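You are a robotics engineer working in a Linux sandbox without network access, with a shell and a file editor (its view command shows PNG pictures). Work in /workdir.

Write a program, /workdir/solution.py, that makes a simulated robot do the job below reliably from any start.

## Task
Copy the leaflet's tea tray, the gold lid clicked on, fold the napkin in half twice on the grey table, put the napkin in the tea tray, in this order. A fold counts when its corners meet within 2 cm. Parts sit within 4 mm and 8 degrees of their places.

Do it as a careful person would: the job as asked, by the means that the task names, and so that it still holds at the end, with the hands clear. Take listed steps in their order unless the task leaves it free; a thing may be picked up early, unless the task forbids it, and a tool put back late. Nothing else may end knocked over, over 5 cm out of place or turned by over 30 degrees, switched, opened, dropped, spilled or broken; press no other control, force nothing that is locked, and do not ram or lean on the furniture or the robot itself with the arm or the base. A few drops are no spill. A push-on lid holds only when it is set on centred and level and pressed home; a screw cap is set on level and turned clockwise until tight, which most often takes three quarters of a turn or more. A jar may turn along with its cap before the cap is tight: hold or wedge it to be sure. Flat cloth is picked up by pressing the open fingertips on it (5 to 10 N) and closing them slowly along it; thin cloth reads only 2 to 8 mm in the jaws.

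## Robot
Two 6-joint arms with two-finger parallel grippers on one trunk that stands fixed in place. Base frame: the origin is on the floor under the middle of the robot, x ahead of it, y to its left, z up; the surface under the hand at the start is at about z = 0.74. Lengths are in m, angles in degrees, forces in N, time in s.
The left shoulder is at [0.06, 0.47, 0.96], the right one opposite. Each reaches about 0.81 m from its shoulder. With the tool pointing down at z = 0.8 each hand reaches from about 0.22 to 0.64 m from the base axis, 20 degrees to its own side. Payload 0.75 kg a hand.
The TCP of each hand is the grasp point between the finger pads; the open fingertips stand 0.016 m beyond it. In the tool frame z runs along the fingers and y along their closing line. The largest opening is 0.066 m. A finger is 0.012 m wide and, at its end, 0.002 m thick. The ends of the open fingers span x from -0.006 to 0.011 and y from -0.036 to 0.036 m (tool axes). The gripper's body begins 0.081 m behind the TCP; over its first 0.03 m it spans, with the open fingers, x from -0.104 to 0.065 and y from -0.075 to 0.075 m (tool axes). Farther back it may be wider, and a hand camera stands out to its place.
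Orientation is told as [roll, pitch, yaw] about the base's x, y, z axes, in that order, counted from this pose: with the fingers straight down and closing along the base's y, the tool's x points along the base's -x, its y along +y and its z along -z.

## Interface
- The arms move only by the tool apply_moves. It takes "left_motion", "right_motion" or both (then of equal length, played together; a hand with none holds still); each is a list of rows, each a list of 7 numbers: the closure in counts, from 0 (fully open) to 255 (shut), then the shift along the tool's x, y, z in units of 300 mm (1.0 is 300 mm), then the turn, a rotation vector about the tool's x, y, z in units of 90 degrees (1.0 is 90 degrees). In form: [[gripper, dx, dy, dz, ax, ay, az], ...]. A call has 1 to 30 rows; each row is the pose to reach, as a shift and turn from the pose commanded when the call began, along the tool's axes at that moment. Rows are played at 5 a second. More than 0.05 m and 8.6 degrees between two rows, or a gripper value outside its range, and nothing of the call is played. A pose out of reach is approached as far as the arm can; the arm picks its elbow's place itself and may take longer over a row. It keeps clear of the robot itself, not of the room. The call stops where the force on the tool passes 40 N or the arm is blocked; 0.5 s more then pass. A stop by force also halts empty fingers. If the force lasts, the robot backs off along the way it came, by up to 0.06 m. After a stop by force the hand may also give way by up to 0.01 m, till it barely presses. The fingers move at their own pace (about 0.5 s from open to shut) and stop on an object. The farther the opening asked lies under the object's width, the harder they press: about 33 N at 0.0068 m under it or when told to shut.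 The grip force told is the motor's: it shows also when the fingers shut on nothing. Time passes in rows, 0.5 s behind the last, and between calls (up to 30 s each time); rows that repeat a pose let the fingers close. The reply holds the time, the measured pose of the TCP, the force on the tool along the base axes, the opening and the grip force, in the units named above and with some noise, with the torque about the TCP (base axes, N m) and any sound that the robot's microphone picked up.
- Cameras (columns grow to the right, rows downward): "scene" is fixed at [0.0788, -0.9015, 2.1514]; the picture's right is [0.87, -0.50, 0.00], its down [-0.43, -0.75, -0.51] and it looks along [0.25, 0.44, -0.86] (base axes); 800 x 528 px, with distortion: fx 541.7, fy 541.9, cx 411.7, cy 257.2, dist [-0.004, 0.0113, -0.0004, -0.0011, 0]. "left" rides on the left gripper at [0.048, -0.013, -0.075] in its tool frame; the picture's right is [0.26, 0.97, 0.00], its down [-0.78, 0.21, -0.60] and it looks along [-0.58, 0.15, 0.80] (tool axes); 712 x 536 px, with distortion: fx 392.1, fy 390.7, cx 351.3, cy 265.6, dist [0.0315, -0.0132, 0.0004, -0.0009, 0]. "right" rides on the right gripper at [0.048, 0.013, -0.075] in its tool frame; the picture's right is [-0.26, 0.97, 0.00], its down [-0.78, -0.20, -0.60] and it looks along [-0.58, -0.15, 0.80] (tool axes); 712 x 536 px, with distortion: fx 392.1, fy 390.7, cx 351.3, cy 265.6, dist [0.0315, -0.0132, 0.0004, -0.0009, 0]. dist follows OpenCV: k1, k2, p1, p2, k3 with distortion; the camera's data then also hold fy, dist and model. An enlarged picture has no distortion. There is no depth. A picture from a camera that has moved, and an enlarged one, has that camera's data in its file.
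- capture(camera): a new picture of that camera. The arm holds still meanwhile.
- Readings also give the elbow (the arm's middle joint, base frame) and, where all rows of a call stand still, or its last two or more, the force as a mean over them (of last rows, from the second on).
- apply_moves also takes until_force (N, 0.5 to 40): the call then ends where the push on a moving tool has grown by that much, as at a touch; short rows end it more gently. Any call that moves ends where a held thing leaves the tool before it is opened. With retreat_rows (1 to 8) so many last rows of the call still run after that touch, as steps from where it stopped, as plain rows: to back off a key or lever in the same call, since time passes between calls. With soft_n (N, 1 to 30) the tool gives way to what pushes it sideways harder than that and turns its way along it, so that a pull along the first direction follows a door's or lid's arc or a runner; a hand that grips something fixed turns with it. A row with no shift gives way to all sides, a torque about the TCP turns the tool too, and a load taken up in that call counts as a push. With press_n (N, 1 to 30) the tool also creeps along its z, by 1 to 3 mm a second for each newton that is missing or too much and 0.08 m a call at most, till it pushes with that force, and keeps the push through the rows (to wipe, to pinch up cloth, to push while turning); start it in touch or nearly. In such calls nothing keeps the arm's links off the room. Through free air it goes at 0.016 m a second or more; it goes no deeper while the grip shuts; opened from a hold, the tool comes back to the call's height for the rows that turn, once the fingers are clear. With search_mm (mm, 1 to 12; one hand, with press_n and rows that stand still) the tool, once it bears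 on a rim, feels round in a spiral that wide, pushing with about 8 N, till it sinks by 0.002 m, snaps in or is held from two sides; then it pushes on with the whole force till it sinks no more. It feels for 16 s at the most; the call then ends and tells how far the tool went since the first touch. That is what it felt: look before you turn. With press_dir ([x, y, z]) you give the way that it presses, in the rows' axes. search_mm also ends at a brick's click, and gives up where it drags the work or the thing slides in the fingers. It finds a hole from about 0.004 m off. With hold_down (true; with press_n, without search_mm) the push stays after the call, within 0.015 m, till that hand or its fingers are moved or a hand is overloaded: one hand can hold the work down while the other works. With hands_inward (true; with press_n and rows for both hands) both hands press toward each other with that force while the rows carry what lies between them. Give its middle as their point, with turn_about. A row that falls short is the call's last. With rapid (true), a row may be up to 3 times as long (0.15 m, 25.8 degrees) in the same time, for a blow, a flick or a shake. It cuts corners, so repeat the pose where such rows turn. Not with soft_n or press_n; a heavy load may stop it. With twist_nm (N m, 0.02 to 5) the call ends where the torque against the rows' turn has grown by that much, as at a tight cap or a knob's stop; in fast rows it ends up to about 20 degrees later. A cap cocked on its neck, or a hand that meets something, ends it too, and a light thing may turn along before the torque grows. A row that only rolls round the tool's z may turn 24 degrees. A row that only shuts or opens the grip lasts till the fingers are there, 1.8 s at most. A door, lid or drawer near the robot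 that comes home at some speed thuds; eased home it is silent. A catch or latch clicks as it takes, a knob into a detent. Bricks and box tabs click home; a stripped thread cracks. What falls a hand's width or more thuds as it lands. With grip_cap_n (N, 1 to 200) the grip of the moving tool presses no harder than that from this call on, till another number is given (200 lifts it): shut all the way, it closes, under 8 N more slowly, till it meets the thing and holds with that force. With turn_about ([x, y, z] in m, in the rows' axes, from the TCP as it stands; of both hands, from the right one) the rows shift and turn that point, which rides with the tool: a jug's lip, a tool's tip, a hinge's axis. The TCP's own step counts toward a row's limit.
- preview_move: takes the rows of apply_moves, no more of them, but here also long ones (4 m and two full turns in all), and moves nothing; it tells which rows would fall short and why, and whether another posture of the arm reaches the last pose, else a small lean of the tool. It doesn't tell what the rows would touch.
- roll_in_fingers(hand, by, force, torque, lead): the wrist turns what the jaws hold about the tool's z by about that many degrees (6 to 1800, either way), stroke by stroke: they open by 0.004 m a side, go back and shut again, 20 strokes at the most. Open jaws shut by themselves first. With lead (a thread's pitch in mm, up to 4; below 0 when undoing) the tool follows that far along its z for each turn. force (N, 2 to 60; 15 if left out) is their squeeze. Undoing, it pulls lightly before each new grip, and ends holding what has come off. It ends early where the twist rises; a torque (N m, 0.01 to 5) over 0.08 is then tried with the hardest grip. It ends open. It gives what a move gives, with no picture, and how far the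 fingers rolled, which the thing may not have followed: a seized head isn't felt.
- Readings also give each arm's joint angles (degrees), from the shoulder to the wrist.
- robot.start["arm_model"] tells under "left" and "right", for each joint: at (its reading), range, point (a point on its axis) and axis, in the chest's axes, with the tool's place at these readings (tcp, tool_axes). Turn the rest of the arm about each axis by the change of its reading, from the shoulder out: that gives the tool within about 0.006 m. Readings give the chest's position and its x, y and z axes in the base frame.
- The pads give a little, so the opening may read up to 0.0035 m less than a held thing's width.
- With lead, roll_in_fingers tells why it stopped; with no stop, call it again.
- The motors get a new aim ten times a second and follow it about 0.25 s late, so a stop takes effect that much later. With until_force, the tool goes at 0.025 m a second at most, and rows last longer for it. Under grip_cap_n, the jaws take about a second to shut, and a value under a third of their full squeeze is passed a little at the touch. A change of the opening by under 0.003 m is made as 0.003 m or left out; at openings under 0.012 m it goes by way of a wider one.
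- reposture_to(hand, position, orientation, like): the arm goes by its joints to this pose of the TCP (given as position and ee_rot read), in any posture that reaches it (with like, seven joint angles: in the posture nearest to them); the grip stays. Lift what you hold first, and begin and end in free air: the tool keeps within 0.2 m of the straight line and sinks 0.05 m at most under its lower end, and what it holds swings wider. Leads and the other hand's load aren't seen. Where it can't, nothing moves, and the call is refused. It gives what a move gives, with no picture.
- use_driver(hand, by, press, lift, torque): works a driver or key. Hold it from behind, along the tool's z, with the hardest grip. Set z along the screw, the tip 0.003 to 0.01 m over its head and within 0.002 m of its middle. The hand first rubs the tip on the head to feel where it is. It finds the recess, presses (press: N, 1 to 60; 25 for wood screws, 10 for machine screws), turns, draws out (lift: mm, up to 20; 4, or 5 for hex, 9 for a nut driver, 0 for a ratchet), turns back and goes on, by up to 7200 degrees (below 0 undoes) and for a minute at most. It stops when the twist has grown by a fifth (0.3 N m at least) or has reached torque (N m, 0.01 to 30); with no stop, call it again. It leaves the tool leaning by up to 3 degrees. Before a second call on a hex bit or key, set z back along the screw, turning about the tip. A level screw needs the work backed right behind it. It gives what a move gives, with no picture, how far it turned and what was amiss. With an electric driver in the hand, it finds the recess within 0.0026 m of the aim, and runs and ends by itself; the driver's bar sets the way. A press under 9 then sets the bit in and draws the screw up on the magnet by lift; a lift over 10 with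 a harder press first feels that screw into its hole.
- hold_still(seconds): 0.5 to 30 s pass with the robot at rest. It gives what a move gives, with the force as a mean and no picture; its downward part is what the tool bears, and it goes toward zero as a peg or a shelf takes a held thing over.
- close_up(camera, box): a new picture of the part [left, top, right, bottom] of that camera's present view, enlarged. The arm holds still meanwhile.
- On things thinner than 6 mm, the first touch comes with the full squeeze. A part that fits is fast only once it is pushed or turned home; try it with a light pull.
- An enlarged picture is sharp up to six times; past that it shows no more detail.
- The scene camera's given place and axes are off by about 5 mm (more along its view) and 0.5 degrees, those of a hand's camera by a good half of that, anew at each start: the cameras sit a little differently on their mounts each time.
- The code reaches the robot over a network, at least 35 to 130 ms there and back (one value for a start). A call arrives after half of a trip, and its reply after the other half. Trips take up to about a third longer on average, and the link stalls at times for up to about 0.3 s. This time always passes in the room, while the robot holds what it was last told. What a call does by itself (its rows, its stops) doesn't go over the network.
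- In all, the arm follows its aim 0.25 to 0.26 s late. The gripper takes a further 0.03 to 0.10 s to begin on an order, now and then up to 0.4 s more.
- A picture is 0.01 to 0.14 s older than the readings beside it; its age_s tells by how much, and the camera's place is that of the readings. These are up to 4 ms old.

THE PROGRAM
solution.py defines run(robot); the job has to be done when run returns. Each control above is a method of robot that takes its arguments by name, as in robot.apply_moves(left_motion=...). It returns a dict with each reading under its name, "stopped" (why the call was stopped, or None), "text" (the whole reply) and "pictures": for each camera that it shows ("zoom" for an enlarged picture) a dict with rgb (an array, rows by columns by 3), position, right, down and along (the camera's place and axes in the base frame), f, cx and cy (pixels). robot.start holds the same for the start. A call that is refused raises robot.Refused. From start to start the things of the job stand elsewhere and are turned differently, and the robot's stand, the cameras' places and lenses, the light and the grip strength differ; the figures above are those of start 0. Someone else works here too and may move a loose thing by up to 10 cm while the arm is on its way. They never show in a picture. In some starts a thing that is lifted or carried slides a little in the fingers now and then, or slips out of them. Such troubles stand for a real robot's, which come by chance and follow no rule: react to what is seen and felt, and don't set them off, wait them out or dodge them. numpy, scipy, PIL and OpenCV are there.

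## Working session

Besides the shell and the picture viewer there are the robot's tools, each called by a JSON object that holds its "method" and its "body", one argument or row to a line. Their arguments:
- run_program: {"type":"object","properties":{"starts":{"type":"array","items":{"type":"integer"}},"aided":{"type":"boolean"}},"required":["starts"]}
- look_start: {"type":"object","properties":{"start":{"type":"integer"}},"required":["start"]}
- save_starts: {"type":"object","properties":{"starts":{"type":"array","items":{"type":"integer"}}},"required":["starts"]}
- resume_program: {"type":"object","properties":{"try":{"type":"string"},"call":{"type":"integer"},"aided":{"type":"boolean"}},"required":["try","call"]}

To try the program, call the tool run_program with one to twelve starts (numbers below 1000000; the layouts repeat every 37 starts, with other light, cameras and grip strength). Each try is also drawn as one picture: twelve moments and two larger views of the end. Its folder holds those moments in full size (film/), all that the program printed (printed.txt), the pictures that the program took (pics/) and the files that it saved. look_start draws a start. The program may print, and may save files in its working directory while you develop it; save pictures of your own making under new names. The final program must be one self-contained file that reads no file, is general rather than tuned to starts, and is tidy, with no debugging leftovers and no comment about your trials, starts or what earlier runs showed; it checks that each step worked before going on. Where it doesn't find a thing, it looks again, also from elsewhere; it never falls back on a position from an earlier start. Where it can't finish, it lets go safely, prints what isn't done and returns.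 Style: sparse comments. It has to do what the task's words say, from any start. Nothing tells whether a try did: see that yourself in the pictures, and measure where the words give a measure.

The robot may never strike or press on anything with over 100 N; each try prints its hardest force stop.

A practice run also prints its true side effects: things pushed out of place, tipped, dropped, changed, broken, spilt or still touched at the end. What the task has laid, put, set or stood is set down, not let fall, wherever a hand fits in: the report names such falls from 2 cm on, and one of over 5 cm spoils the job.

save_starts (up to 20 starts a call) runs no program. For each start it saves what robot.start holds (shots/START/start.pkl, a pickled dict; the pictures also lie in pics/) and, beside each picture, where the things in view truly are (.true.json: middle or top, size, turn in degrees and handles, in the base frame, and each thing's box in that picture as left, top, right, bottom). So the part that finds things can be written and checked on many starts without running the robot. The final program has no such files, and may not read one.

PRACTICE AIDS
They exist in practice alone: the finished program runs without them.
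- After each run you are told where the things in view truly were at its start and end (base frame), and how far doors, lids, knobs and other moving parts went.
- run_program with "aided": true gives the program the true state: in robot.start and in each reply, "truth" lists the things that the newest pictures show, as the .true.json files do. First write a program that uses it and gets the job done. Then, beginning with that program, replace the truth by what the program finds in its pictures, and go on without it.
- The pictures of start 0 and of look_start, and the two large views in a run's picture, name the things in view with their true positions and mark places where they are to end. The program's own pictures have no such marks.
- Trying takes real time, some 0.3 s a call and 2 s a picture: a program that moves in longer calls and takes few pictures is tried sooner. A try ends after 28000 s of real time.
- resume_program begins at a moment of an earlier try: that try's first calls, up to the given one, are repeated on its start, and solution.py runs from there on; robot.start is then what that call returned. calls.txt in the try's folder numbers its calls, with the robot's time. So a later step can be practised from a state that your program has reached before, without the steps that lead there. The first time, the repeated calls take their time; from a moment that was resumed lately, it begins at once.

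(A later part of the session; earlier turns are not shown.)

{"method": "run_program", "body": {
  "starts": [12,49,86,123,160,197,234,271,308,345],
  "aided": true
}}

```text
start 12: the program ran to its end; ended at 268 s after 134 calls; force stops 0; side effects: none; picture: runs/032_start12/film.png
truly, at the start (base frame, m): small tea cup middle [0.302, 0.528, 0.767], turned -171.0 degrees; small tea cup middle [0.642, 0.343, 0.767], turned 64.0 degrees; honey pot middle [0.728, 0.306, 0.777], turned -121.0 degrees; honey pot lid middle [0.284, 0.393, 0.754], turned 155.0 degrees; tea caddy middle [0.428, 0.483, 0.773], turned 168.0 degrees; tea strainer middle [0.464, 0.576, 0.754], turned -94.0 degrees; caddy lid middle [0.5, 0.399, 0.748], turned -68.0 degrees; napkin middle [0.458, 0.088, 0.74], its own corners [[0.283, 0.267, 0.741], [0.283, -0.077, 0.741], [0.624, -0.084, 0.741], [0.625, 0.26, 0.741]], 100% lying open; grey table top [0.585, 0.06, 0.74], turned -90.0 degrees; tea tray top [0.396, -0.285, 0.746], turned -90.0 degrees; tea tray middle [0.44, -0.285, 0.749], turned -90.0 degrees
truly, at the end (base frame, m): small tea cup middle [0.302, 0.528, 0.767], turned -171.0 degrees; small tea cup middle [0.642, 0.343, 0.767], turned 64.0 degrees; honey pot middle [0.728, 0.306, 0.777], turned -121.0 degrees; honey pot lid middle [0.284, 0.393, 0.754], turned 155.0 degrees; tea caddy middle [0.428, 0.483, 0.773], turned 168.0 degrees; tea strainer middle [0.464, 0.576, 0.754], turned -94.0 degrees; caddy lid middle [0.5, 0.399, 0.748], turned -68.0 degrees; napkin middle [0.372, -0.257, 0.753], its own corners [[0.355, -0.117, 0.773], [0.434, -0.19, 0.764], [0.34, -0.21, 0.75], [0.354, -0.125, 0.767]], 30% lying open; grey table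 top [0.585, 0.06, 0.74], turned -90.0 degrees; tea tray top [0.396, -0.285, 0.746], turned -90.0 degrees; tea tray middle [0.44, -0.285, 0.749], turned -90.0 degrees

start 49: the program ran to its end; ended at 294 s after 146 calls; force stops 0; side effects: none; picture: runs/032_start49/film.png
truly, at the start (base frame, m): small tea cup middle [0.302, 0.528, 0.767], turned -171.0 degrees; small tea cup middle [0.642, 0.343, 0.767], turned 64.0 degrees; honey pot middle [0.728, 0.306, 0.777], turned -121.0 degrees; honey pot lid middle [0.284, 0.393, 0.754], turned 155.0 degrees; tea caddy middle [0.428, 0.483, 0.773], turned 168.0 degrees; tea strainer middle [0.464, 0.576, 0.754], turned -94.0 degrees; caddy lid middle [0.5, 0.399, 0.748], turned -68.0 degrees; napkin middle [0.458, 0.088, 0.74], its own corners [[0.283, 0.267, 0.741], [0.283, -0.077, 0.741], [0.624, -0.084, 0.741], [0.625, 0.26, 0.741]], 100% lying open; grey table top [0.585, 0.06, 0.74], turned -90.0 degrees; tea tray top [0.396, -0.285, 0.746], turned -90.0 degrees; tea tray middle [0.44, -0.285, 0.749], turned -90.0 degrees
truly, at the end (base frame, m): small tea cup middle [0.302, 0.528, 0.767], turned -171.0 degrees; small tea cup middle [0.642, 0.343, 0.767], turned 64.0 degrees; honey pot middle [0.728, 0.306, 0.777], turned -121.0 degrees; honey pot lid middle [0.284, 0.393, 0.754], turned 155.0 degrees; tea caddy middle [0.428, 0.483, 0.773], turned 168.0 degrees; tea strainer middle [0.464, 0.576, 0.754], turned -94.0 degrees; caddy lid middle [0.5, 0.399, 0.748], turned -68.0 degrees; napkin middle [0.395, -0.31, 0.753], its own corners [[0.306, -0.234, 0.747], [0.339, -0.202, 0.754], [0.34, -0.335, 0.751], [0.316, -0.233, 0.747]], 27% lying open; grey table top [0.585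, 0.06, 0.74], turned -90.0 degrees; tea tray top [0.396, -0.285, 0.746], turned -90.0 degrees; tea tray middle [0.44, -0.285, 0.749], turned -90.0 degrees

start 86: the program ran to its end; ended at 271 s after 134 calls; force stops 0; side effects: none; picture: runs/032_start86/film.png
truly, at the start (base frame, m): small tea cup middle [0.302, 0.528, 0.767], turned -171.0 degrees; small tea cup middle [0.642, 0.343, 0.767], turned 64.0 degrees; honey pot middle [0.728, 0.306, 0.777], turned -121.0 degrees; honey pot lid middle [0.284, 0.393, 0.754], turned 155.0 degrees; tea caddy middle [0.428, 0.484, 0.773], turned 168.0 degrees; tea strainer middle [0.464, 0.576, 0.754], turned -94.0 degrees; caddy lid middle [0.5, 0.4, 0.748], turned -68.0 degrees; napkin middle [0.458, 0.088, 0.74], its own corners [[0.283, 0.267, 0.741], [0.283, -0.076, 0.741], [0.624, -0.083, 0.741], [0.624, 0.26, 0.741]], 100% lying open; grey table top [0.585, 0.06, 0.74], turned -90.0 degrees; tea tray top [0.397, -0.285, 0.746], turned -90.0 degrees; tea tray middle [0.44, -0.285, 0.749], turned -90.0 degrees
truly, at the end (base frame, m): small tea cup middle [0.302, 0.528, 0.767], turned -171.0 degrees; small tea cup middle [0.642, 0.343, 0.767], turned 64.0 degrees; honey pot middle [0.728, 0.306, 0.777], turned -121.0 degrees; honey pot lid middle [0.284, 0.393, 0.754], turned 155.0 degrees; tea caddy middle [0.428, 0.484, 0.773], turned 168.0 degrees; tea strainer middle [0.464, 0.576, 0.754], turned -94.0 degrees; caddy lid middle [0.5, 0.4, 0.748], turned -68.0 degrees; napkin middle [0.393, -0.303, 0.75], its own corners [[0.312, -0.225, 0.747], [0.319, -0.213, 0.76], [0.317, -0.248, 0.763], [0.315, -0.23, 0.747]], 27% lying open; grey table top [0.585, 0.06, 0.74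], turned -90.0 degrees; tea tray top [0.397, -0.285, 0.746], turned -90.0 degrees; tea tray middle [0.44, -0.285, 0.749], turned -90.0 degrees

start 123: the program ran to its end; ended at 308 s after 161 calls; force stops 1, the hardest at 43 N; side effects: none; picture: runs/032_start123/film.png
truly, at the start (base frame, m): small tea cup middle [0.302, 0.528, 0.767], turned -171.0 degrees; small tea cup middle [0.642, 0.343, 0.767], turned 64.0 degrees; honey pot middle [0.728, 0.306, 0.777], turned -121.0 degrees; honey pot lid middle [0.284, 0.393, 0.754], turned 155.0 degrees; tea caddy middle [0.428, 0.483, 0.773], turned 168.0 degrees; tea strainer middle [0.464, 0.576, 0.754], turned -94.0 degrees; caddy lid middle [0.5, 0.399, 0.748], turned -68.0 degrees; napkin middle [0.458, 0.088, 0.74], its own corners [[0.283, 0.267, 0.741], [0.283, -0.077, 0.741], [0.624, -0.084, 0.741], [0.625, 0.26, 0.741]], 100% lying open; grey table top [0.585, 0.06, 0.74], turned -90.0 degrees; tea tray top [0.396, -0.285, 0.746], turned -90.0 degrees; tea tray middle [0.44, -0.285, 0.749], turned -90.0 degrees
truly, at the end (base frame, m): small tea cup middle [0.302, 0.528, 0.767], turned -171.0 degrees; small tea cup middle [0.642, 0.343, 0.767], turned 64.0 degrees; honey pot middle [0.728, 0.306, 0.777], turned -121.0 degrees; honey pot lid middle [0.284, 0.393, 0.754], turned 155.0 degrees; tea caddy middle [0.428, 0.483, 0.773], turned 168.0 degrees; tea strainer middle [0.464, 0.576, 0.754], turned -94.0 degrees; caddy lid middle [0.5, 0.399, 0.748], turned -68.0 degrees; napkin middle [0.39, -0.272, 0.751], its own corners [[0.395, -0.143, 0.755], [0.463, -0.196, 0.766], [0.438, -0.209, 0.772], [0.387, -0.148, 0.747]], 30% lying open; grey table top [0.585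, 0.06, 0.74], turned -90.0 degrees; tea tray top [0.396, -0.285, 0.746], turned -90.0 degrees; tea tray middle [0.44, -0.285, 0.749], turned -90.0 degrees

start 160: the program ran to its end; ended at 279 s after 137 calls; force stops 0; side effects: none; picture: runs/032_start160/film.png
truly, at the start (base frame, m): small tea cup middle [0.302, 0.528, 0.767], turned -171.0 degrees; small tea cup middle [0.642, 0.343, 0.767], turned 64.0 degrees; honey pot middle [0.728, 0.306, 0.777], turned -121.0 degrees; honey pot lid middle [0.284, 0.393, 0.754], turned 155.0 degrees; tea caddy middle [0.428, 0.484, 0.773], turned 168.0 degrees; tea strainer middle [0.464, 0.576, 0.754], turned -94.0 degrees; caddy lid middle [0.5, 0.4, 0.748], turned -68.0 degrees; napkin middle [0.458, 0.088, 0.74], its own corners [[0.283, 0.267, 0.741], [0.283, -0.076, 0.741], [0.624, -0.083, 0.741], [0.624, 0.26, 0.741]], 100% lying open; grey table top [0.585, 0.06, 0.74], turned -90.0 degrees; tea tray top [0.397, -0.285, 0.746], turned -90.0 degrees; tea tray middle [0.44, -0.285, 0.749], turned -90.0 degrees
truly, at the end (base frame, m): small tea cup middle [0.302, 0.528, 0.767], turned -171.0 degrees; small tea cup middle [0.642, 0.343, 0.767], turned 64.0 degrees; honey pot middle [0.728, 0.306, 0.777], turned -121.0 degrees; honey pot lid middle [0.284, 0.393, 0.754], turned 155.0 degrees; tea caddy middle [0.428, 0.484, 0.773], turned 168.0 degrees; tea strainer middle [0.464, 0.576, 0.754], turned -94.0 degrees; caddy lid middle [0.5, 0.4, 0.748], turned -68.0 degrees; napkin middle [0.384, -0.289, 0.752], its own corners [[0.462, -0.207, 0.747], [0.433, -0.219, 0.779], [0.374, -0.228, 0.751], [0.439, -0.185, 0.747]], 25% lying open; grey table top [0.585, 0.06,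 0.74], turned -90.0 degrees; tea tray top [0.397, -0.285, 0.746], turned -90.0 degrees; tea tray middle [0.44, -0.285, 0.749], turned -90.0 degrees

start 197: the program ran to its end; ended at 265 s after 134 calls; force stops 0; side effects: none; picture: runs/032_start197/film.png
truly, at the start (base frame, m): small tea cup middle [0.302, 0.528, 0.767], turned -171.0 degrees; small tea cup middle [0.642, 0.343, 0.767], turned 64.0 degrees; honey pot middle [0.728, 0.306, 0.777], turned -121.0 degrees; honey pot lid middle [0.284, 0.393, 0.754], turned 155.0 degrees; tea caddy middle [0.428, 0.484, 0.773], turned 168.0 degrees; tea strainer middle [0.464, 0.576, 0.754], turned -94.0 degrees; caddy lid middle [0.5, 0.4, 0.748], turned -68.0 degrees; napkin middle [0.458, 0.088, 0.74], its own corners [[0.283, 0.267, 0.741], [0.283, -0.076, 0.741], [0.624, -0.083, 0.741], [0.624, 0.26, 0.741]], 100% lying open; grey table top [0.585, 0.06, 0.74], turned -90.0 degrees; tea tray top [0.397, -0.285, 0.746], turned -90.0 degrees; tea tray middle [0.44, -0.285, 0.749], turned -90.0 degrees
truly, at the end (base frame, m): small tea cup middle [0.302, 0.528, 0.767], turned -171.0 degrees; small tea cup middle [0.642, 0.343, 0.767], turned 64.0 degrees; honey pot middle [0.728, 0.306, 0.777], turned -121.0 degrees; honey pot lid middle [0.284, 0.393, 0.754], turned 155.0 degrees; tea caddy middle [0.428, 0.484, 0.773], turned 168.0 degrees; tea strainer middle [0.464, 0.576, 0.754], turned -94.0 degrees; caddy lid middle [0.5, 0.4, 0.748], turned -68.0 degrees; napkin middle [0.393, -0.283, 0.751], its own corners [[0.31, -0.196, 0.747], [0.327, -0.195, 0.764], [0.319, -0.232, 0.767], [0.311, -0.205, 0.747]], 27% lying open; grey table top [0.585, 0.06, 0.74], turned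 -90.0 degrees; tea tray top [0.396, -0.285, 0.746], turned -90.0 degrees; tea tray middle [0.44, -0.285, 0.749], turned -90.0 degrees

start 234: the program ran to its end; ended at 270 s after 136 calls; force stops 0; side effects: none; picture: runs/032_start234/film.png
truly, at the start (base frame, m): small tea cup middle [0.302, 0.528, 0.767], turned -171.0 degrees; small tea cup middle [0.642, 0.343, 0.767], turned 64.0 degrees; honey pot middle [0.728, 0.306, 0.777], turned -121.0 degrees; honey pot lid middle [0.284, 0.393, 0.754], turned 155.0 degrees; tea caddy middle [0.428, 0.483, 0.773], turned 168.0 degrees; tea strainer middle [0.464, 0.576, 0.754], turned -94.0 degrees; caddy lid middle [0.5, 0.399, 0.748], turned -68.0 degrees; napkin middle [0.458, 0.088, 0.74], its own corners [[0.283, 0.267, 0.741], [0.283, -0.077, 0.741], [0.624, -0.084, 0.741], [0.625, 0.26, 0.741]], 100% lying open; grey table top [0.585, 0.06, 0.74], turned -90.0 degrees; tea tray top [0.396, -0.285, 0.746], turned -90.0 degrees; tea tray middle [0.44, -0.285, 0.749], turned -90.0 degrees
truly, at the end (base frame, m): small tea cup middle [0.302, 0.528, 0.767], turned -171.0 degrees; small tea cup middle [0.642, 0.343, 0.767], turned 64.0 degrees; honey pot middle [0.728, 0.306, 0.777], turned -121.0 degrees; honey pot lid middle [0.284, 0.393, 0.754], turned 155.0 degrees; tea caddy middle [0.428, 0.483, 0.773], turned 168.0 degrees; caddy lid middle [0.5, 0.399, 0.748], turned -68.0 degrees; napkin middle [0.393, -0.294, 0.752], its own corners [[0.317, -0.215, 0.748], [0.323, -0.206, 0.748], [0.315, -0.222, 0.756], [0.318, -0.217, 0.747]], 26% lying open; grey table top [0.585, 0.06, 0.74], turned -90.0 degrees; tea tray top [0.396, -0.285, 0.746], turned -90.0 degrees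; tea tray middle [0.44, -0.285, 0.749], turned -90.0 degrees

start 271: the program ran to its end; ended at 275 s after 136 calls; force stops 0; side effects: none; picture: runs/032_start271/film.png
truly, at the start (base frame, m): small tea cup middle [0.302, 0.528, 0.767], turned -171.0 degrees; small tea cup middle [0.642, 0.343, 0.767], turned 64.0 degrees; honey pot middle [0.728, 0.306, 0.777], turned -121.0 degrees; honey pot lid middle [0.284, 0.393, 0.754], turned 155.0 degrees; tea caddy middle [0.428, 0.483, 0.773], turned 168.0 degrees; tea strainer middle [0.464, 0.576, 0.754], turned -94.0 degrees; caddy lid middle [0.5, 0.399, 0.748], turned -68.0 degrees; napkin middle [0.458, 0.088, 0.74], its own corners [[0.283, 0.267, 0.741], [0.283, -0.077, 0.741], [0.624, -0.084, 0.741], [0.625, 0.26, 0.741]], 100% lying open; grey table top [0.585, 0.06, 0.74], turned -90.0 degrees; tea tray top [0.396, -0.285, 0.746], turned -90.0 degrees; tea tray middle [0.44, -0.285, 0.749], turned -90.0 degrees
truly, at the end (base frame, m): small tea cup middle [0.302, 0.528, 0.767], turned -171.0 degrees; small tea cup middle [0.642, 0.343, 0.767], turned 64.0 degrees; honey pot middle [0.728, 0.306, 0.777], turned -121.0 degrees; honey pot lid middle [0.284, 0.393, 0.754], turned 155.0 degrees; tea caddy middle [0.428, 0.483, 0.773], turned 168.0 degrees; tea strainer middle [0.464, 0.576, 0.754], turned -94.0 degrees; caddy lid middle [0.5, 0.399, 0.748], turned -68.0 degrees; napkin middle [0.393, -0.294, 0.752], its own corners [[0.298, -0.227, 0.747], [0.305, -0.224, 0.763], [0.425, -0.336, 0.759], [0.302, -0.235, 0.747]], 26% lying open; grey table top [0.585, 0.06, 0.74], turned -90.0 degrees; tea tray top [0.396, -0.285, 0.746], turned -90.0 degrees; tea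 tray middle [0.44, -0.285, 0.749], turned -90.0 degrees

start 308: the program ran to its end; ended at 274 s after 135 calls; force stops 0; side effects: none; picture: runs/032_start308/film.png
truly, at the start (base frame, m): small tea cup middle [0.302, 0.528, 0.767], turned -171.0 degrees; small tea cup middle [0.642, 0.343, 0.767], turned 64.0 degrees; honey pot middle [0.728, 0.306, 0.777], turned -121.0 degrees; tea caddy middle [0.428, 0.483, 0.773], turned 168.0 degrees; tea strainer middle [0.464, 0.576, 0.754], turned -94.0 degrees; caddy lid middle [0.5, 0.399, 0.748], turned -68.0 degrees; napkin middle [0.458, 0.088, 0.74], its own corners [[0.283, 0.267, 0.741], [0.283, -0.077, 0.741], [0.624, -0.084, 0.741], [0.625, 0.26, 0.741]], 100% lying open; grey table top [0.585, 0.06, 0.74], turned -90.0 degrees; tea tray top [0.396, -0.285, 0.746], turned -90.0 degrees
truly, at the end (base frame, m): small tea cup middle [0.302, 0.528, 0.767], turned -171.0 degrees; small tea cup middle [0.642, 0.343, 0.767], turned 64.0 degrees; honey pot middle [0.728, 0.306, 0.777], turned -121.0 degrees; honey pot lid middle [0.284, 0.393, 0.754], turned 155.0 degrees; tea caddy middle [0.428, 0.483, 0.773], turned 168.0 degrees; tea strainer middle [0.464, 0.576, 0.754], turned -94.0 degrees; caddy lid middle [0.5, 0.399, 0.748], turned -68.0 degrees; napkin middle [0.377, -0.268, 0.753], its own corners [[0.272, -0.204, 0.771], [0.292, -0.205, 0.772], [0.419, -0.312, 0.746], [0.277, -0.214, 0.766]], 29% lying open; grey table top [0.585, 0.06, 0.74], turned -90.0 degrees; tea tray top [0.396, -0.285, 0.746], turned -90.0 degrees; tea tray middle [0.44, -0.285, 0.749], turned -90.0 degrees

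start 345: the program ran to its end; ended at 292 s after 141 calls; force stops 0; side effects: none; picture: runs/032_start345/film.png
truly, at the start (base frame, m): small tea cup middle [0.302, 0.528, 0.767], turned -171.0 degrees; small tea cup middle [0.642, 0.343, 0.767], turned 64.0 degrees; honey pot middle [0.728, 0.306, 0.777], turned -121.0 degrees; honey pot lid middle [0.284, 0.393, 0.754], turned 155.0 degrees; tea caddy middle [0.428, 0.483, 0.773], turned 168.0 degrees; tea strainer middle [0.464, 0.576, 0.754], turned -94.0 degrees; caddy lid middle [0.5, 0.399, 0.748], turned -68.0 degrees; napkin middle [0.458, 0.088, 0.74], its own corners [[0.283, 0.267, 0.741], [0.283, -0.077, 0.741], [0.624, -0.084, 0.741], [0.625, 0.26, 0.741]], 100% lying open; grey table top [0.585, 0.06, 0.74], turned -90.0 degrees; tea tray top [0.396, -0.285, 0.746], turned -90.0 degrees
truly, at the end (base frame, m): small tea cup middle [0.302, 0.528, 0.767], turned -171.0 degrees; small tea cup middle [0.642, 0.343, 0.767], turned 64.0 degrees; honey pot middle [0.728, 0.306, 0.777], turned -121.0 degrees; honey pot lid middle [0.284, 0.393, 0.754], turned 155.0 degrees; tea caddy middle [0.428, 0.483, 0.773], turned 168.0 degrees; tea strainer middle [0.464, 0.576, 0.754], turned -94.0 degrees; caddy lid middle [0.5, 0.399, 0.748], turned -68.0 degrees; napkin middle [0.397, -0.275, 0.753], its own corners [[0.383, -0.126, 0.77], [0.416, -0.245, 0.752], [0.422, -0.244, 0.75], [0.39, -0.136, 0.763]], 28% lying open; grey table top [0.585, 0.06, 0.74], turned -90.0 degrees; tea tray top [0.396, -0.285, 0.746], turned -90.0 degrees; tea tray middle [0.44, -0.285, 0.749], turned -90.0 degrees
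```

```bash
cd /workdir && cat src/e_cloth.py
```

```text
CLOTH_Z, CELL, INSET = TABLE_Z + 0.002, 0.002, 0.022
CLOTH_AREA = (0.12, -0.68), (0.82, 0.42)
X, Y = np.eye(2)


def turned(vector, degrees):
    return about_z(np.radians(degrees))[:2, :2] @ vector


def heading_of(vector):
    return np.degrees(np.arctan2(vector[1], vector[0]))


def orange(view, colours):
    """Above 0 on the napkin."""
    tones = np.log((colours + 5) / (view.arm.grey + 5))
    return np.minimum(tones[..., 0] - tones[..., 2] - 0.5, tones[..., 0] - tones[..., 1] - 0.1)


def edge_beyond(view, point, out, z, span=0.008):
    """How far beyond the point the cloth ends, or None if that does not show."""
    steps = np.arange(-0.02, 0.02, 0.0004)
    points = point + np.linspace(-span, span, 9)[:, None, None] * turned(out, 90) + steps[:, None] * out
    pixels = view.project(np.dstack([points, np.full(points.shape[:2], z)]))
    cloth, shown = orange(view, view.sample(pixels)) > 0, view.shows(pixels)
    ends = cloth[:, :-1] & ~cloth[:, 1:] & shown[:, :-1] & shown[:, 1:]
    found = [steps[np.flatnonzero(line)[-1]] + 0.0002 for line in ends if line.any()]
    return np.median(found) if len(found) > 2 else None


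class Outline:
    """The napkin's outline on the table, gathered from pictures."""

    def __init__(self, tray):
        self.tray, self.votes = tray, 0
        self.rim, self.unseen = np.zeros((0, 2)), np.zeros((0, 2))

    def add(self, view, z=CLOTH_Z):
        points, colours, shown = view.from_above(z, *CLOTH_AREA, CELL)
        cloth, rays = orange(view, colours) > 0, unit(view.eye - points)
        for lift in (0, TRAY_HEIGHT):
            cloth &= np.any(abs((points + rays * lift / rays[..., 2:] - self.tray.place) @ self.tray.axes[:, :2]) > TRAY_HALF + 0.004, 2)
        shown &= rays[..., 2] > 0.5
        self.votes = self.votes + np.where(cloth, 1, -1) * shown * (rays[..., 2] / norm(view.eye - points)) ** 3
        blobs = cv2.morphologyEx((self.votes > 0).astype(np.uint8), cv2.MORPH_OPEN, np.ones((3, 3)))
        contours = cv2.findContours(blobs, cv2.RETR_EXTERNAL, cv2.CHAIN_APPROX_NONE)[0]
        contours = [c for c in contours if points[c[:, 0, 1], c[:, 0, 0], 0].min() < 0.62]
        if contours:
            columns, rows = max(contours, key=cv2.contourArea)[:, 0].T
            self.rim = points[rows, columns, :2]
            self.unseen = self.rim[cv2.dilate((self.votes == 0).astype(np.uint8), np.ones((5, 5)))[rows, columns] > 0]

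    def corners(self):
        """Near right, far right, far left and near left."""
        angle = np.radians((cv2.minAreaRect(self.rim.astype(np.float32))[2] + 45) % 90 - 45)
        diagonals = box_corners((-1, -1), (1, 1)) @ about_z(angle)[:2, :2].T
        return self.rim[np.argmax(self.rim @ diagonals.T, 0)]

    def corner_near(self, corner, middle):
        near = self.rim[norm(self.rim - corner) < 0.04]
        found = near[np.argmax(near @ (corner - middle))] if len(near) else None
        return None if found is None or np.any(norm(self.unseen - found) < 0.008) else found


class Napkin:
    """Folds the napkin and lays it in the tray."""

    def __init__(self, bench):
        self.bench, self.arms, self.left, self.right = bench, bench.arms, bench.left, bench.right
        self.floor = {arm: CLOTH_Z for arm in self.arms}

    def look_at(self, arm, points, heading, outline):
        """Adds a picture that shows the points, from as near and as steep as can be."""
        points, best = np.c_[points, [CLOTH_Z] * len(points)], None
        middle = points.mean(0)
        for distance in (0.16, 0.2, 0.25, 0.3, 0.36, 0.42):
            for swivel in range(-120, 121, 15):
                pose = self.bench.view_pose(arm, middle, distance, swivel)
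                if pose and self.bench.free(pose):
                    rays = compose(pose, arm.camera)[0] - points
                    cost = 200 * max(0.025 - arm.margins(pose, points).min(), 0) + 5 * (norm(rays) ** 2 / rays[:, 2]).max()
                    cost += abs(arm.bearing(middle) + swivel - heading) / 150
                    if best is None or cost < best[0]:
                        best = cost, pose
        if best:
            arm.open_to(FULL_OPENING)
            self.bench.travel(arm, best[1])
            arm.resync()
            outline.add(arm.look())
        return outline

    def survey(self, points, outline=None):
        """Looks at the given points, then wherever the outline is still unseen."""
        outline, points = outline or Outline(self.bench.tray), list(points)
        for _ in range(9):
            if not points:
                if len(outline.rim) and len(outline.unseen) < 6:
                    return outline
                near = (norm(outline.unseen[:, None] - outline.unseen) < 0.08).sum(1)
                points = [outline.unseen[np.argmax(near)]] if len(near) else [np.random.uniform((0.3, -0.2), (0.6, 0.2))]
            point = at(points.pop(0), CLOTH_Z)
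            arm, other = self.arms[::1 if point[1] > 0 else -1]
            self.bench.park(other)
            arm.open_to(FULL_OPENING)
            poses = (self.bench.view_pose(arm, point, distance, swivel) for distance in (0.36, 0.25) for swivel in (0, 30, -30))
            self.bench.travel(arm, next((pose for pose in poses if pose), self.bench.rest_pose(arm)))
            outline.add(arm.look())
        raise Trouble("the napkin's outline was not found")

    def above(self, poses, height):
        return {arm: (at(point, self.floor[arm] + height), axes) for arm, (point, axes) in poses.items()}

    def approach(self, poses, opening, height=0.035):
        for arm, (tips, axes) in self.above(poses, height).items():
            arm.open_to(opening)
            self.bench.travel(arm, (tips - axes @ PINCH, axes))
            arm.resync()

    def touch_down(self, poses, forces):
        glide([self.above(poses, 0.009)], 0.01)
        for arm, (tips, axes) in self.above(poses, 0.006).items():
            arm.settle(tips - axes @ PINCH, axes, 0.001, 2)
        glide([self.above(poses, 0.001)], 0.003)
        press({arm: forces[arm] for arm in poses})

    def lift(self, arms, height, shift=(0, 0)):
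        glide([self.above({arm: (arm.tips()[:2] + shift, arm.pose()[1]) for arm in arms}, height)], 0.007)
        for arm in arms:
            arm.resync()

    @staticmethod
    def work_jaws(forces, opening, still=(0, 0), pace=0.0052):
        """Slowly moves the pressed fingertips to an opening. The finger that lies toward `still` stays where it is."""
        for _ in range(5):
            start = max(arm.read("opening") for arm in forces)
            end = max(opening, 0.014)
            widths = np.r_[np.linspace(start, end, 2 + int(abs(start - end) / pace)) if abs(start - end) > 0.004 else [], opening]
            shifts = (start - np.r_[widths[1:], opening]) / 2 + 0.002 * np.sign(start - opening)
            poses = {arm: forward(arm.side, arm.aim) for arm in forces}
            plans = {arm: [inverse(arm.side, place + shift * at(still, 0), axes) for shift in shifts] for arm, (place, axes) in poses.items()}
            if not send(plans, widths)["stopped"]:
                break
            for arm in forces:
                arm.open_to(min(other.read("opening") for other in forces))
            press(forces)
        for arm in forces:
            arm.open_to(opening)

    def side_axes(self, arm, point, along, lean):
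        """Axes for closing along a direction with the hand leaning in from its own side, by as much more as the reach needs."""
        for more in range(0, 24, 2):
            axes = hand_axes(heading_of(along) - 90 * arm.outward, lean + more)
            if arm.reaches(at(point, CLOTH_Z) - axes @ PINCH, axes, 0.007):
                break
        return axes

    def side_corners(self, arm, corners, along):
        """The two corners on the hand's side, as that hand sees them from close by."""
        expected, heading = corners[2:] if arm is self.left else corners[:2], heading_of(along) - 90 * arm.outward
        outline, found = self.look_at(arm, expected, heading, Outline(self.bench.tray)), []
        for corner in expected:
            seen = outline.corner_near(corner, corners.mean(0))
            if seen is None:
                seen = self.look_at(arm, [corner], heading, Outline(self.bench.tray)).corner_near(corner, corners.mean(0))
            if seen is None or norm(seen - corner) > 0.025:
                raise Trouble("the napkin is not where it was")
            found.append(seen)
        LOG('  corners', arm.side, ((found - expected) * 1000).round().tolist())
        return np.array(found)

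    def pinch_midline(self, corners):
        along, poses = unit(corners[1] + corners[2] - corners[0] - corners[3]), {}
        for arm in self.arms:
            self.bench.park(arm)
        for arm in self.arms:
            point = self.side_corners(arm, corners, along).mean(0) - 0.015 * arm.outward * turned(along, 90)
            poses[arm] = point, self.side_axes(arm, point, along, 14)
        self.approach(poses, 0.053, 0.03)
        forces = dict.fromkeys(self.arms, 7)
        self.touch_down(poses, forces)
        self.work_jaws(forces, 0)
        for arm, (_, axes) in poses.items():
            self.floor[arm] = arm.tips()[2] - 0.001 - 0.005 * abs(axes[2, 0])
        LOG('PINCH 1', [(arm.read('opening'), round(self.floor[arm], 4)) for arm in self.arms])
        return poses

    def fold_once(self, poses, crease, y):
        """Lifts the napkin by its midline till both halves hang, and lays them down away from the robot."""
        half = norm(self.left.tips() - self.right.tips()) / 2
        self.lift(self.arms, 0.02)
        glide([{arm: arm.tilted(at(arm.tips(), TABLE_Z + 0.187), poses[arm][1], X) for arm in self.arms}], 0.012)

        def pose(ahead, height, tilt=0.0):
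            return {arm: arm.tilted(np.array([crease - 0.215 + ahead, y + arm.outward * half, self.floor[arm] + height]),
                                    about_y(np.radians(tilt)) @ hand_axes(-90 * arm.outward, 14), -X) for arm in self.arms}

        way = np.array([(0, 0.165), (0.085, 0.151), (0.125, 0.122), (0.17, 0.072), (0.215, 0.014)])
        glide([pose(0, 0.185), pose(*way[0])], 0.012)
        run = np.r_[0, np.cumsum(norm(np.diff(way, axis=0)))]
        marks = np.r_[np.linspace(0, run[-1] - 0.012, 1 + int(np.ceil((run[-1] - 0.012) / 0.04)))[1:], run[-1] - 0.003, run[-1]]
        stops = [pose(np.interp(s, run, way[:, 0]), np.interp(s, run, way[:, 1]), 8 * max(2 * s / run[-1] - 1, 0)) for s in marks]
        send({arm: arm.aims_for([arm.drawn_in(tips - axes @ PINCH, axes) for tips, axes in (stop[arm] for stop in stops)]) for arm in self.arms}, rapid=True)
        send({arm: [arm.aim] for arm in self.arms}, [0.018])
        glide([pose(0.239, 0.018, 8), pose(0.243, 0.04)], 0.008)
        for arm in self.arms:
            arm.open_to(FULL_OPENING)
            arm.resync()

    def spin(self, middle, across, goal, angle, radius, thickness):
        """Turns the cloth on the table with a fingertip of each hand, the left one toward `across` from its middle."""
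        def pose(share, height):
            poses = {}
            for arm in self.arms:
                point = middle + share * (goal - middle) + arm.outward * (radius + 0.004 * min(4 * share, 1)) * turned(across, share * angle)
                heading = 0.35 * (heading_of(across) + share * angle - 90) - 70 * arm.outward
                poses[arm] = arm.tilted(at(point, self.floor[arm] + thickness + height), hand_axes(heading, 24), turned(X, arm.bearing(point)))
            return poses

        self.approach(pose(0, 0), 0)
        glide([pose(0, 0.008)], 0.012)
        glide([pose(0, -0.005)], 0.004)
        glide([pose(share, -0.005) for share in np.arange(1, 17) / 16], 0.016)
        self.withdraw()

    def withdraw(self):
        self.lift(self.arms, 0.04)
        for arm in self.arms:
            arm.open_to(FULL_OPENING)
        glide([{arm: (arm.tips() + [0, 0.05 * arm.outward, 0.05], arm.pose()[1]) for arm in self.arms}], 0.025)
        for arm in self.arms:
            self.bench.park(arm)

    def see_strip(self, middle):
        outline = self.look_at(self.right, middle + box_corners((0, -0.09), (0.18, 0.09)), 60, Outline(self.bench.tray))
        self.look_at(self.right, middle + box_corners((-0.18, -0.09), (-0.02, 0)), 90, outline)
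        self.bench.park(self.right)
        self.look_at(self.left, middle + box_corners((-0.18, 0), (-0.02, 0.09)), -90, outline)
        return self.survey([], outline)

    def pinch_end(self, corners, along):
        """Pinches both layers at the strip's near corners: one fingertip rubs the very edge toward the other."""
        across, opening = turned(along, 90), V['op']
        edges = {self.left: corners[3] - INSET * across, self.right: corners[0] + 0.016 * across}
        insets, forces = {self.left: V['e'], self.right: 0.003}, {self.left: V['F'], self.right: 9}
        for attempt in range(3):
            poses = {arm: (edge + (insets[arm] + opening / 2) * along, self.side_axes(arm, edge, along, 26)) for arm, edge in edges.items()}
            self.approach(poses, opening, 0.022)
            for arm, (point, axes) in poses.items():
                view = arm.look()
                shift = -(edge_beyond(view, edges[arm], -along, self.floor[arm]) or 0.0) * along
                if arm is self.left:
                    shift += (edge_beyond(view, point + INSET * across, across, self.floor[arm]) or 0.0) * across
                LOG('  edge', arm.side, (shift * 1000).round(1))
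                edges[arm], poses[arm] = edges[arm] + shift, (point + shift, axes)
            for again in (True, True, False):
                self.touch_down(poses, forces)
                for arm, (point, axes) in list(poses.items()):
                    inset = edge_beyond(arm.look(), arm.tips()[:2] - along * arm.read("opening") / 2, -along, self.floor[arm], 0.016)
                    LOG('  pressed', arm.side, 'seen', inset and round(inset * 1000, 1), 'roll %.1f' % np.degrees(arm.pose()[1][2, 1] * np.sign(arm.pose()[1][:2, 1] @ along)))
                    poses[arm] = point + 0.6 * (insets[arm] - (inset or 0)) * along, axes
                    if not again or inset is None or abs(inset - insets[arm]) < (0.0018 if arm is self.left else 0.0025):
                        del poses[arm]
                if not poses:
                    break
                self.lift(list(poses), 0.012)
            GAPS('2 pressed')  #D
            self.work_jaws(forces, 0, along, 0.004)
            view = self.left.look()
            behind = self.left.tips()[:2] - np.linspace(0.018, 0.03, 5)[:, None, None] * along + np.linspace(-0.006, 0.004, 5)[:, None] * across
            pixels = view.project(np.dstack([behind, np.full((5, 5), self.floor[self.left])]))
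            left_behind = np.mean((orange(view, view.sample(pixels)) > 0) & view.shows(pixels))
            LOG('PINCH 2', [arm.read('opening') for arm in self.arms], 'behind', left_behind, view.shows(pixels).mean()); REL(self.left)
            if left_behind < 0.25 and all(arm.read("opening") > 0.0008 for arm in self.arms):
                return
            self.work_jaws(forces, opening, along, 0.004)
            self.lift(self.arms, 0.022)
        raise Trouble("the napkin's end could not be pinched")

    def far_corner(self, arm, along):
        outline = Outline(self.bench.tray)
        outline.add(arm.look())
        ahead = outline.rim[(outline.rim - arm.tips()[:2]) @ along > 0.03]
        if not len(ahead):
            raise Trouble("the napkin's far end does not show")
        return ahead[np.argmax(ahead @ turned(along, 45 * arm.outward))]

    def fold_again(self, corners):
        """Raises the strip's near end, which draws the far end nearer, and carries it over to the far end."""
        along = unit(corners[1] + corners[2] - corners[0] - corners[3])
        self.pinch_end(corners, along)
        self.lift(self.arms, 0.016, 0.004 * along)
        starts = {arm: arm.tips()[:2] for arm in self.arms}
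        width = norm(starts[self.left] - starts[self.right])

        def pose(points, ahead, height, tilt=0.0):
            axes = {arm: turn(at(turned(along, 90), 0) * np.radians(tilt)) @ hand_axes(heading_of(along) - 90 * arm.outward, 26) for arm in self.arms}
            return {arm: arm.tilted(at(points[arm] + ahead * along, self.floor[arm] + height), axes[arm], along) for arm in self.arms}

        glide([pose(starts, 0, 0.06), pose(starts, -0.01, 0.155)], 0.01)
        glide([pose(starts, 0.09, 0.125)], 0.012)
        far = {arm: self.far_corner(arm, along) for arm in self.arms}
        GAPS('2 mid'); REL(self.left); LOG('  far', [(far[a] * 1000).round().tolist() for a in self.arms], FAR())  #D
        across = unit(far[self.left] - far[self.right] + 2 * width * turned(along, 90))
        along = turned(across, -90)
        goal = far[self.left] - INSET * across - 0.038 * along
        goals = {self.left: goal, self.right: goal - width * across}
        glide([pose(goals, -0.04, 0.07, V['tilt'] / 2), pose(goals, -0.008, 0.03, V['tilt']), pose(goals, 0, 0.015, V['tilt'])], 0.012)
        self.left.look(); GAPS('2 laid'); LOG('  tips', [((a.tips()[:2] - goals[a]) * 1000).round().tolist() for a in self.arms], [a.read('wrist_force') for a in self.arms]); REL(self.left)  #D
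        send({arm: [arm.aim] for arm in self.arms}, [V['rel']])
        self.left.look()  #D
        glide([pose(goals, V['sweep'], 0.015, V['tilt']), pose(goals, V['sweep'], 0.05, V['tilt'] / 2)], 0.006)
        self.left.look(); GAPS('2 free')  #D
        for arm in self.arms:
            arm.open_to(0)
            arm.resync()
        starts = {self.left: goals[self.left] - 0.004 * across, self.right: goals[self.right] + 0.008 * across}
        glide([pose(starts, -0.026, 0.05), pose(starts, -0.026, 0.005)], 0.01)
        forces = dict.fromkeys(self.arms, 3)
        press(forces)
        self.work_jaws(forces, FULL_OPENING, -along)
        self.lift(self.arms, 0.04)
        self.left.look(); GAPS('2 spread')  #D
        self.withdraw()
        return far[self.left] - 0.086 * along - 0.082 * across, along

    def put_in_tray(self, outline):
        """Draws the folded napkin by its last crease over the rim into the basin."""
        arm, tray, corners, depth = self.right, self.bench.tray, outline.corners(), 0.04
        along = unit(corners[1] - corners[0])
        inward, crease = turned(along, 90), corners[:2].mean(0)
        band = (outline.rim[abs((outline.rim - crease) @ along) < 0.02] - crease) @ inward
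        point = crease + (np.median(band[band < 0.08]) + depth / 2 - 0.008) * inward
        poses = {arm: (point, turn(at(along, 0) * np.radians(2)) @ hand_axes(heading_of(along), 20))}
        self.approach(poses, depth + 0.016)
        self.touch_down({arm: poses[arm]}, {arm: 5})
        arm.look(); GAPS('3 pressed')  #D
        self.work_jaws({arm: 5}, 0, inward)
        LOG('PINCH 3', arm.read('opening')); arm.look(); GAPS('3 pinched')  #D
        self.lift([arm], 0.02)
        self.lift([arm], 0.038, -0.01 * inward)
        basin = tray.place + tray.axes @ at(BASIN.mean(0), 0)

        def pose(y, height, roll):
            return {arm: (basin + tray.axes @ [0, y, height], turn(np.radians([roll, 0, 0])) @ hand_axes(0, 8))}

        end = depth - 0.105
        glide([pose(min(TRAY_HALF[1] + 0.03, arm.tips()[1] - basin[1] - 0.05), 0.04, 15), pose(TRAY_HALF[1] - 0.06, 0.045, 15)], 0.01)
        arm.look(); GAPS('3 rim')  #D
        glide([pose(end + 0.04, 0.038, 15), pose(end, 0.02, 30)], 0.01)
        arm.look(); GAPS('3 laid')  #D
        arm.set_opening(0.018)
        glide([pose(end - depth, 0.035, 30), pose(end - depth - 0.01, 0.08, 20)], 0.008)
        arm.open_to(FULL_OPENING)
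```

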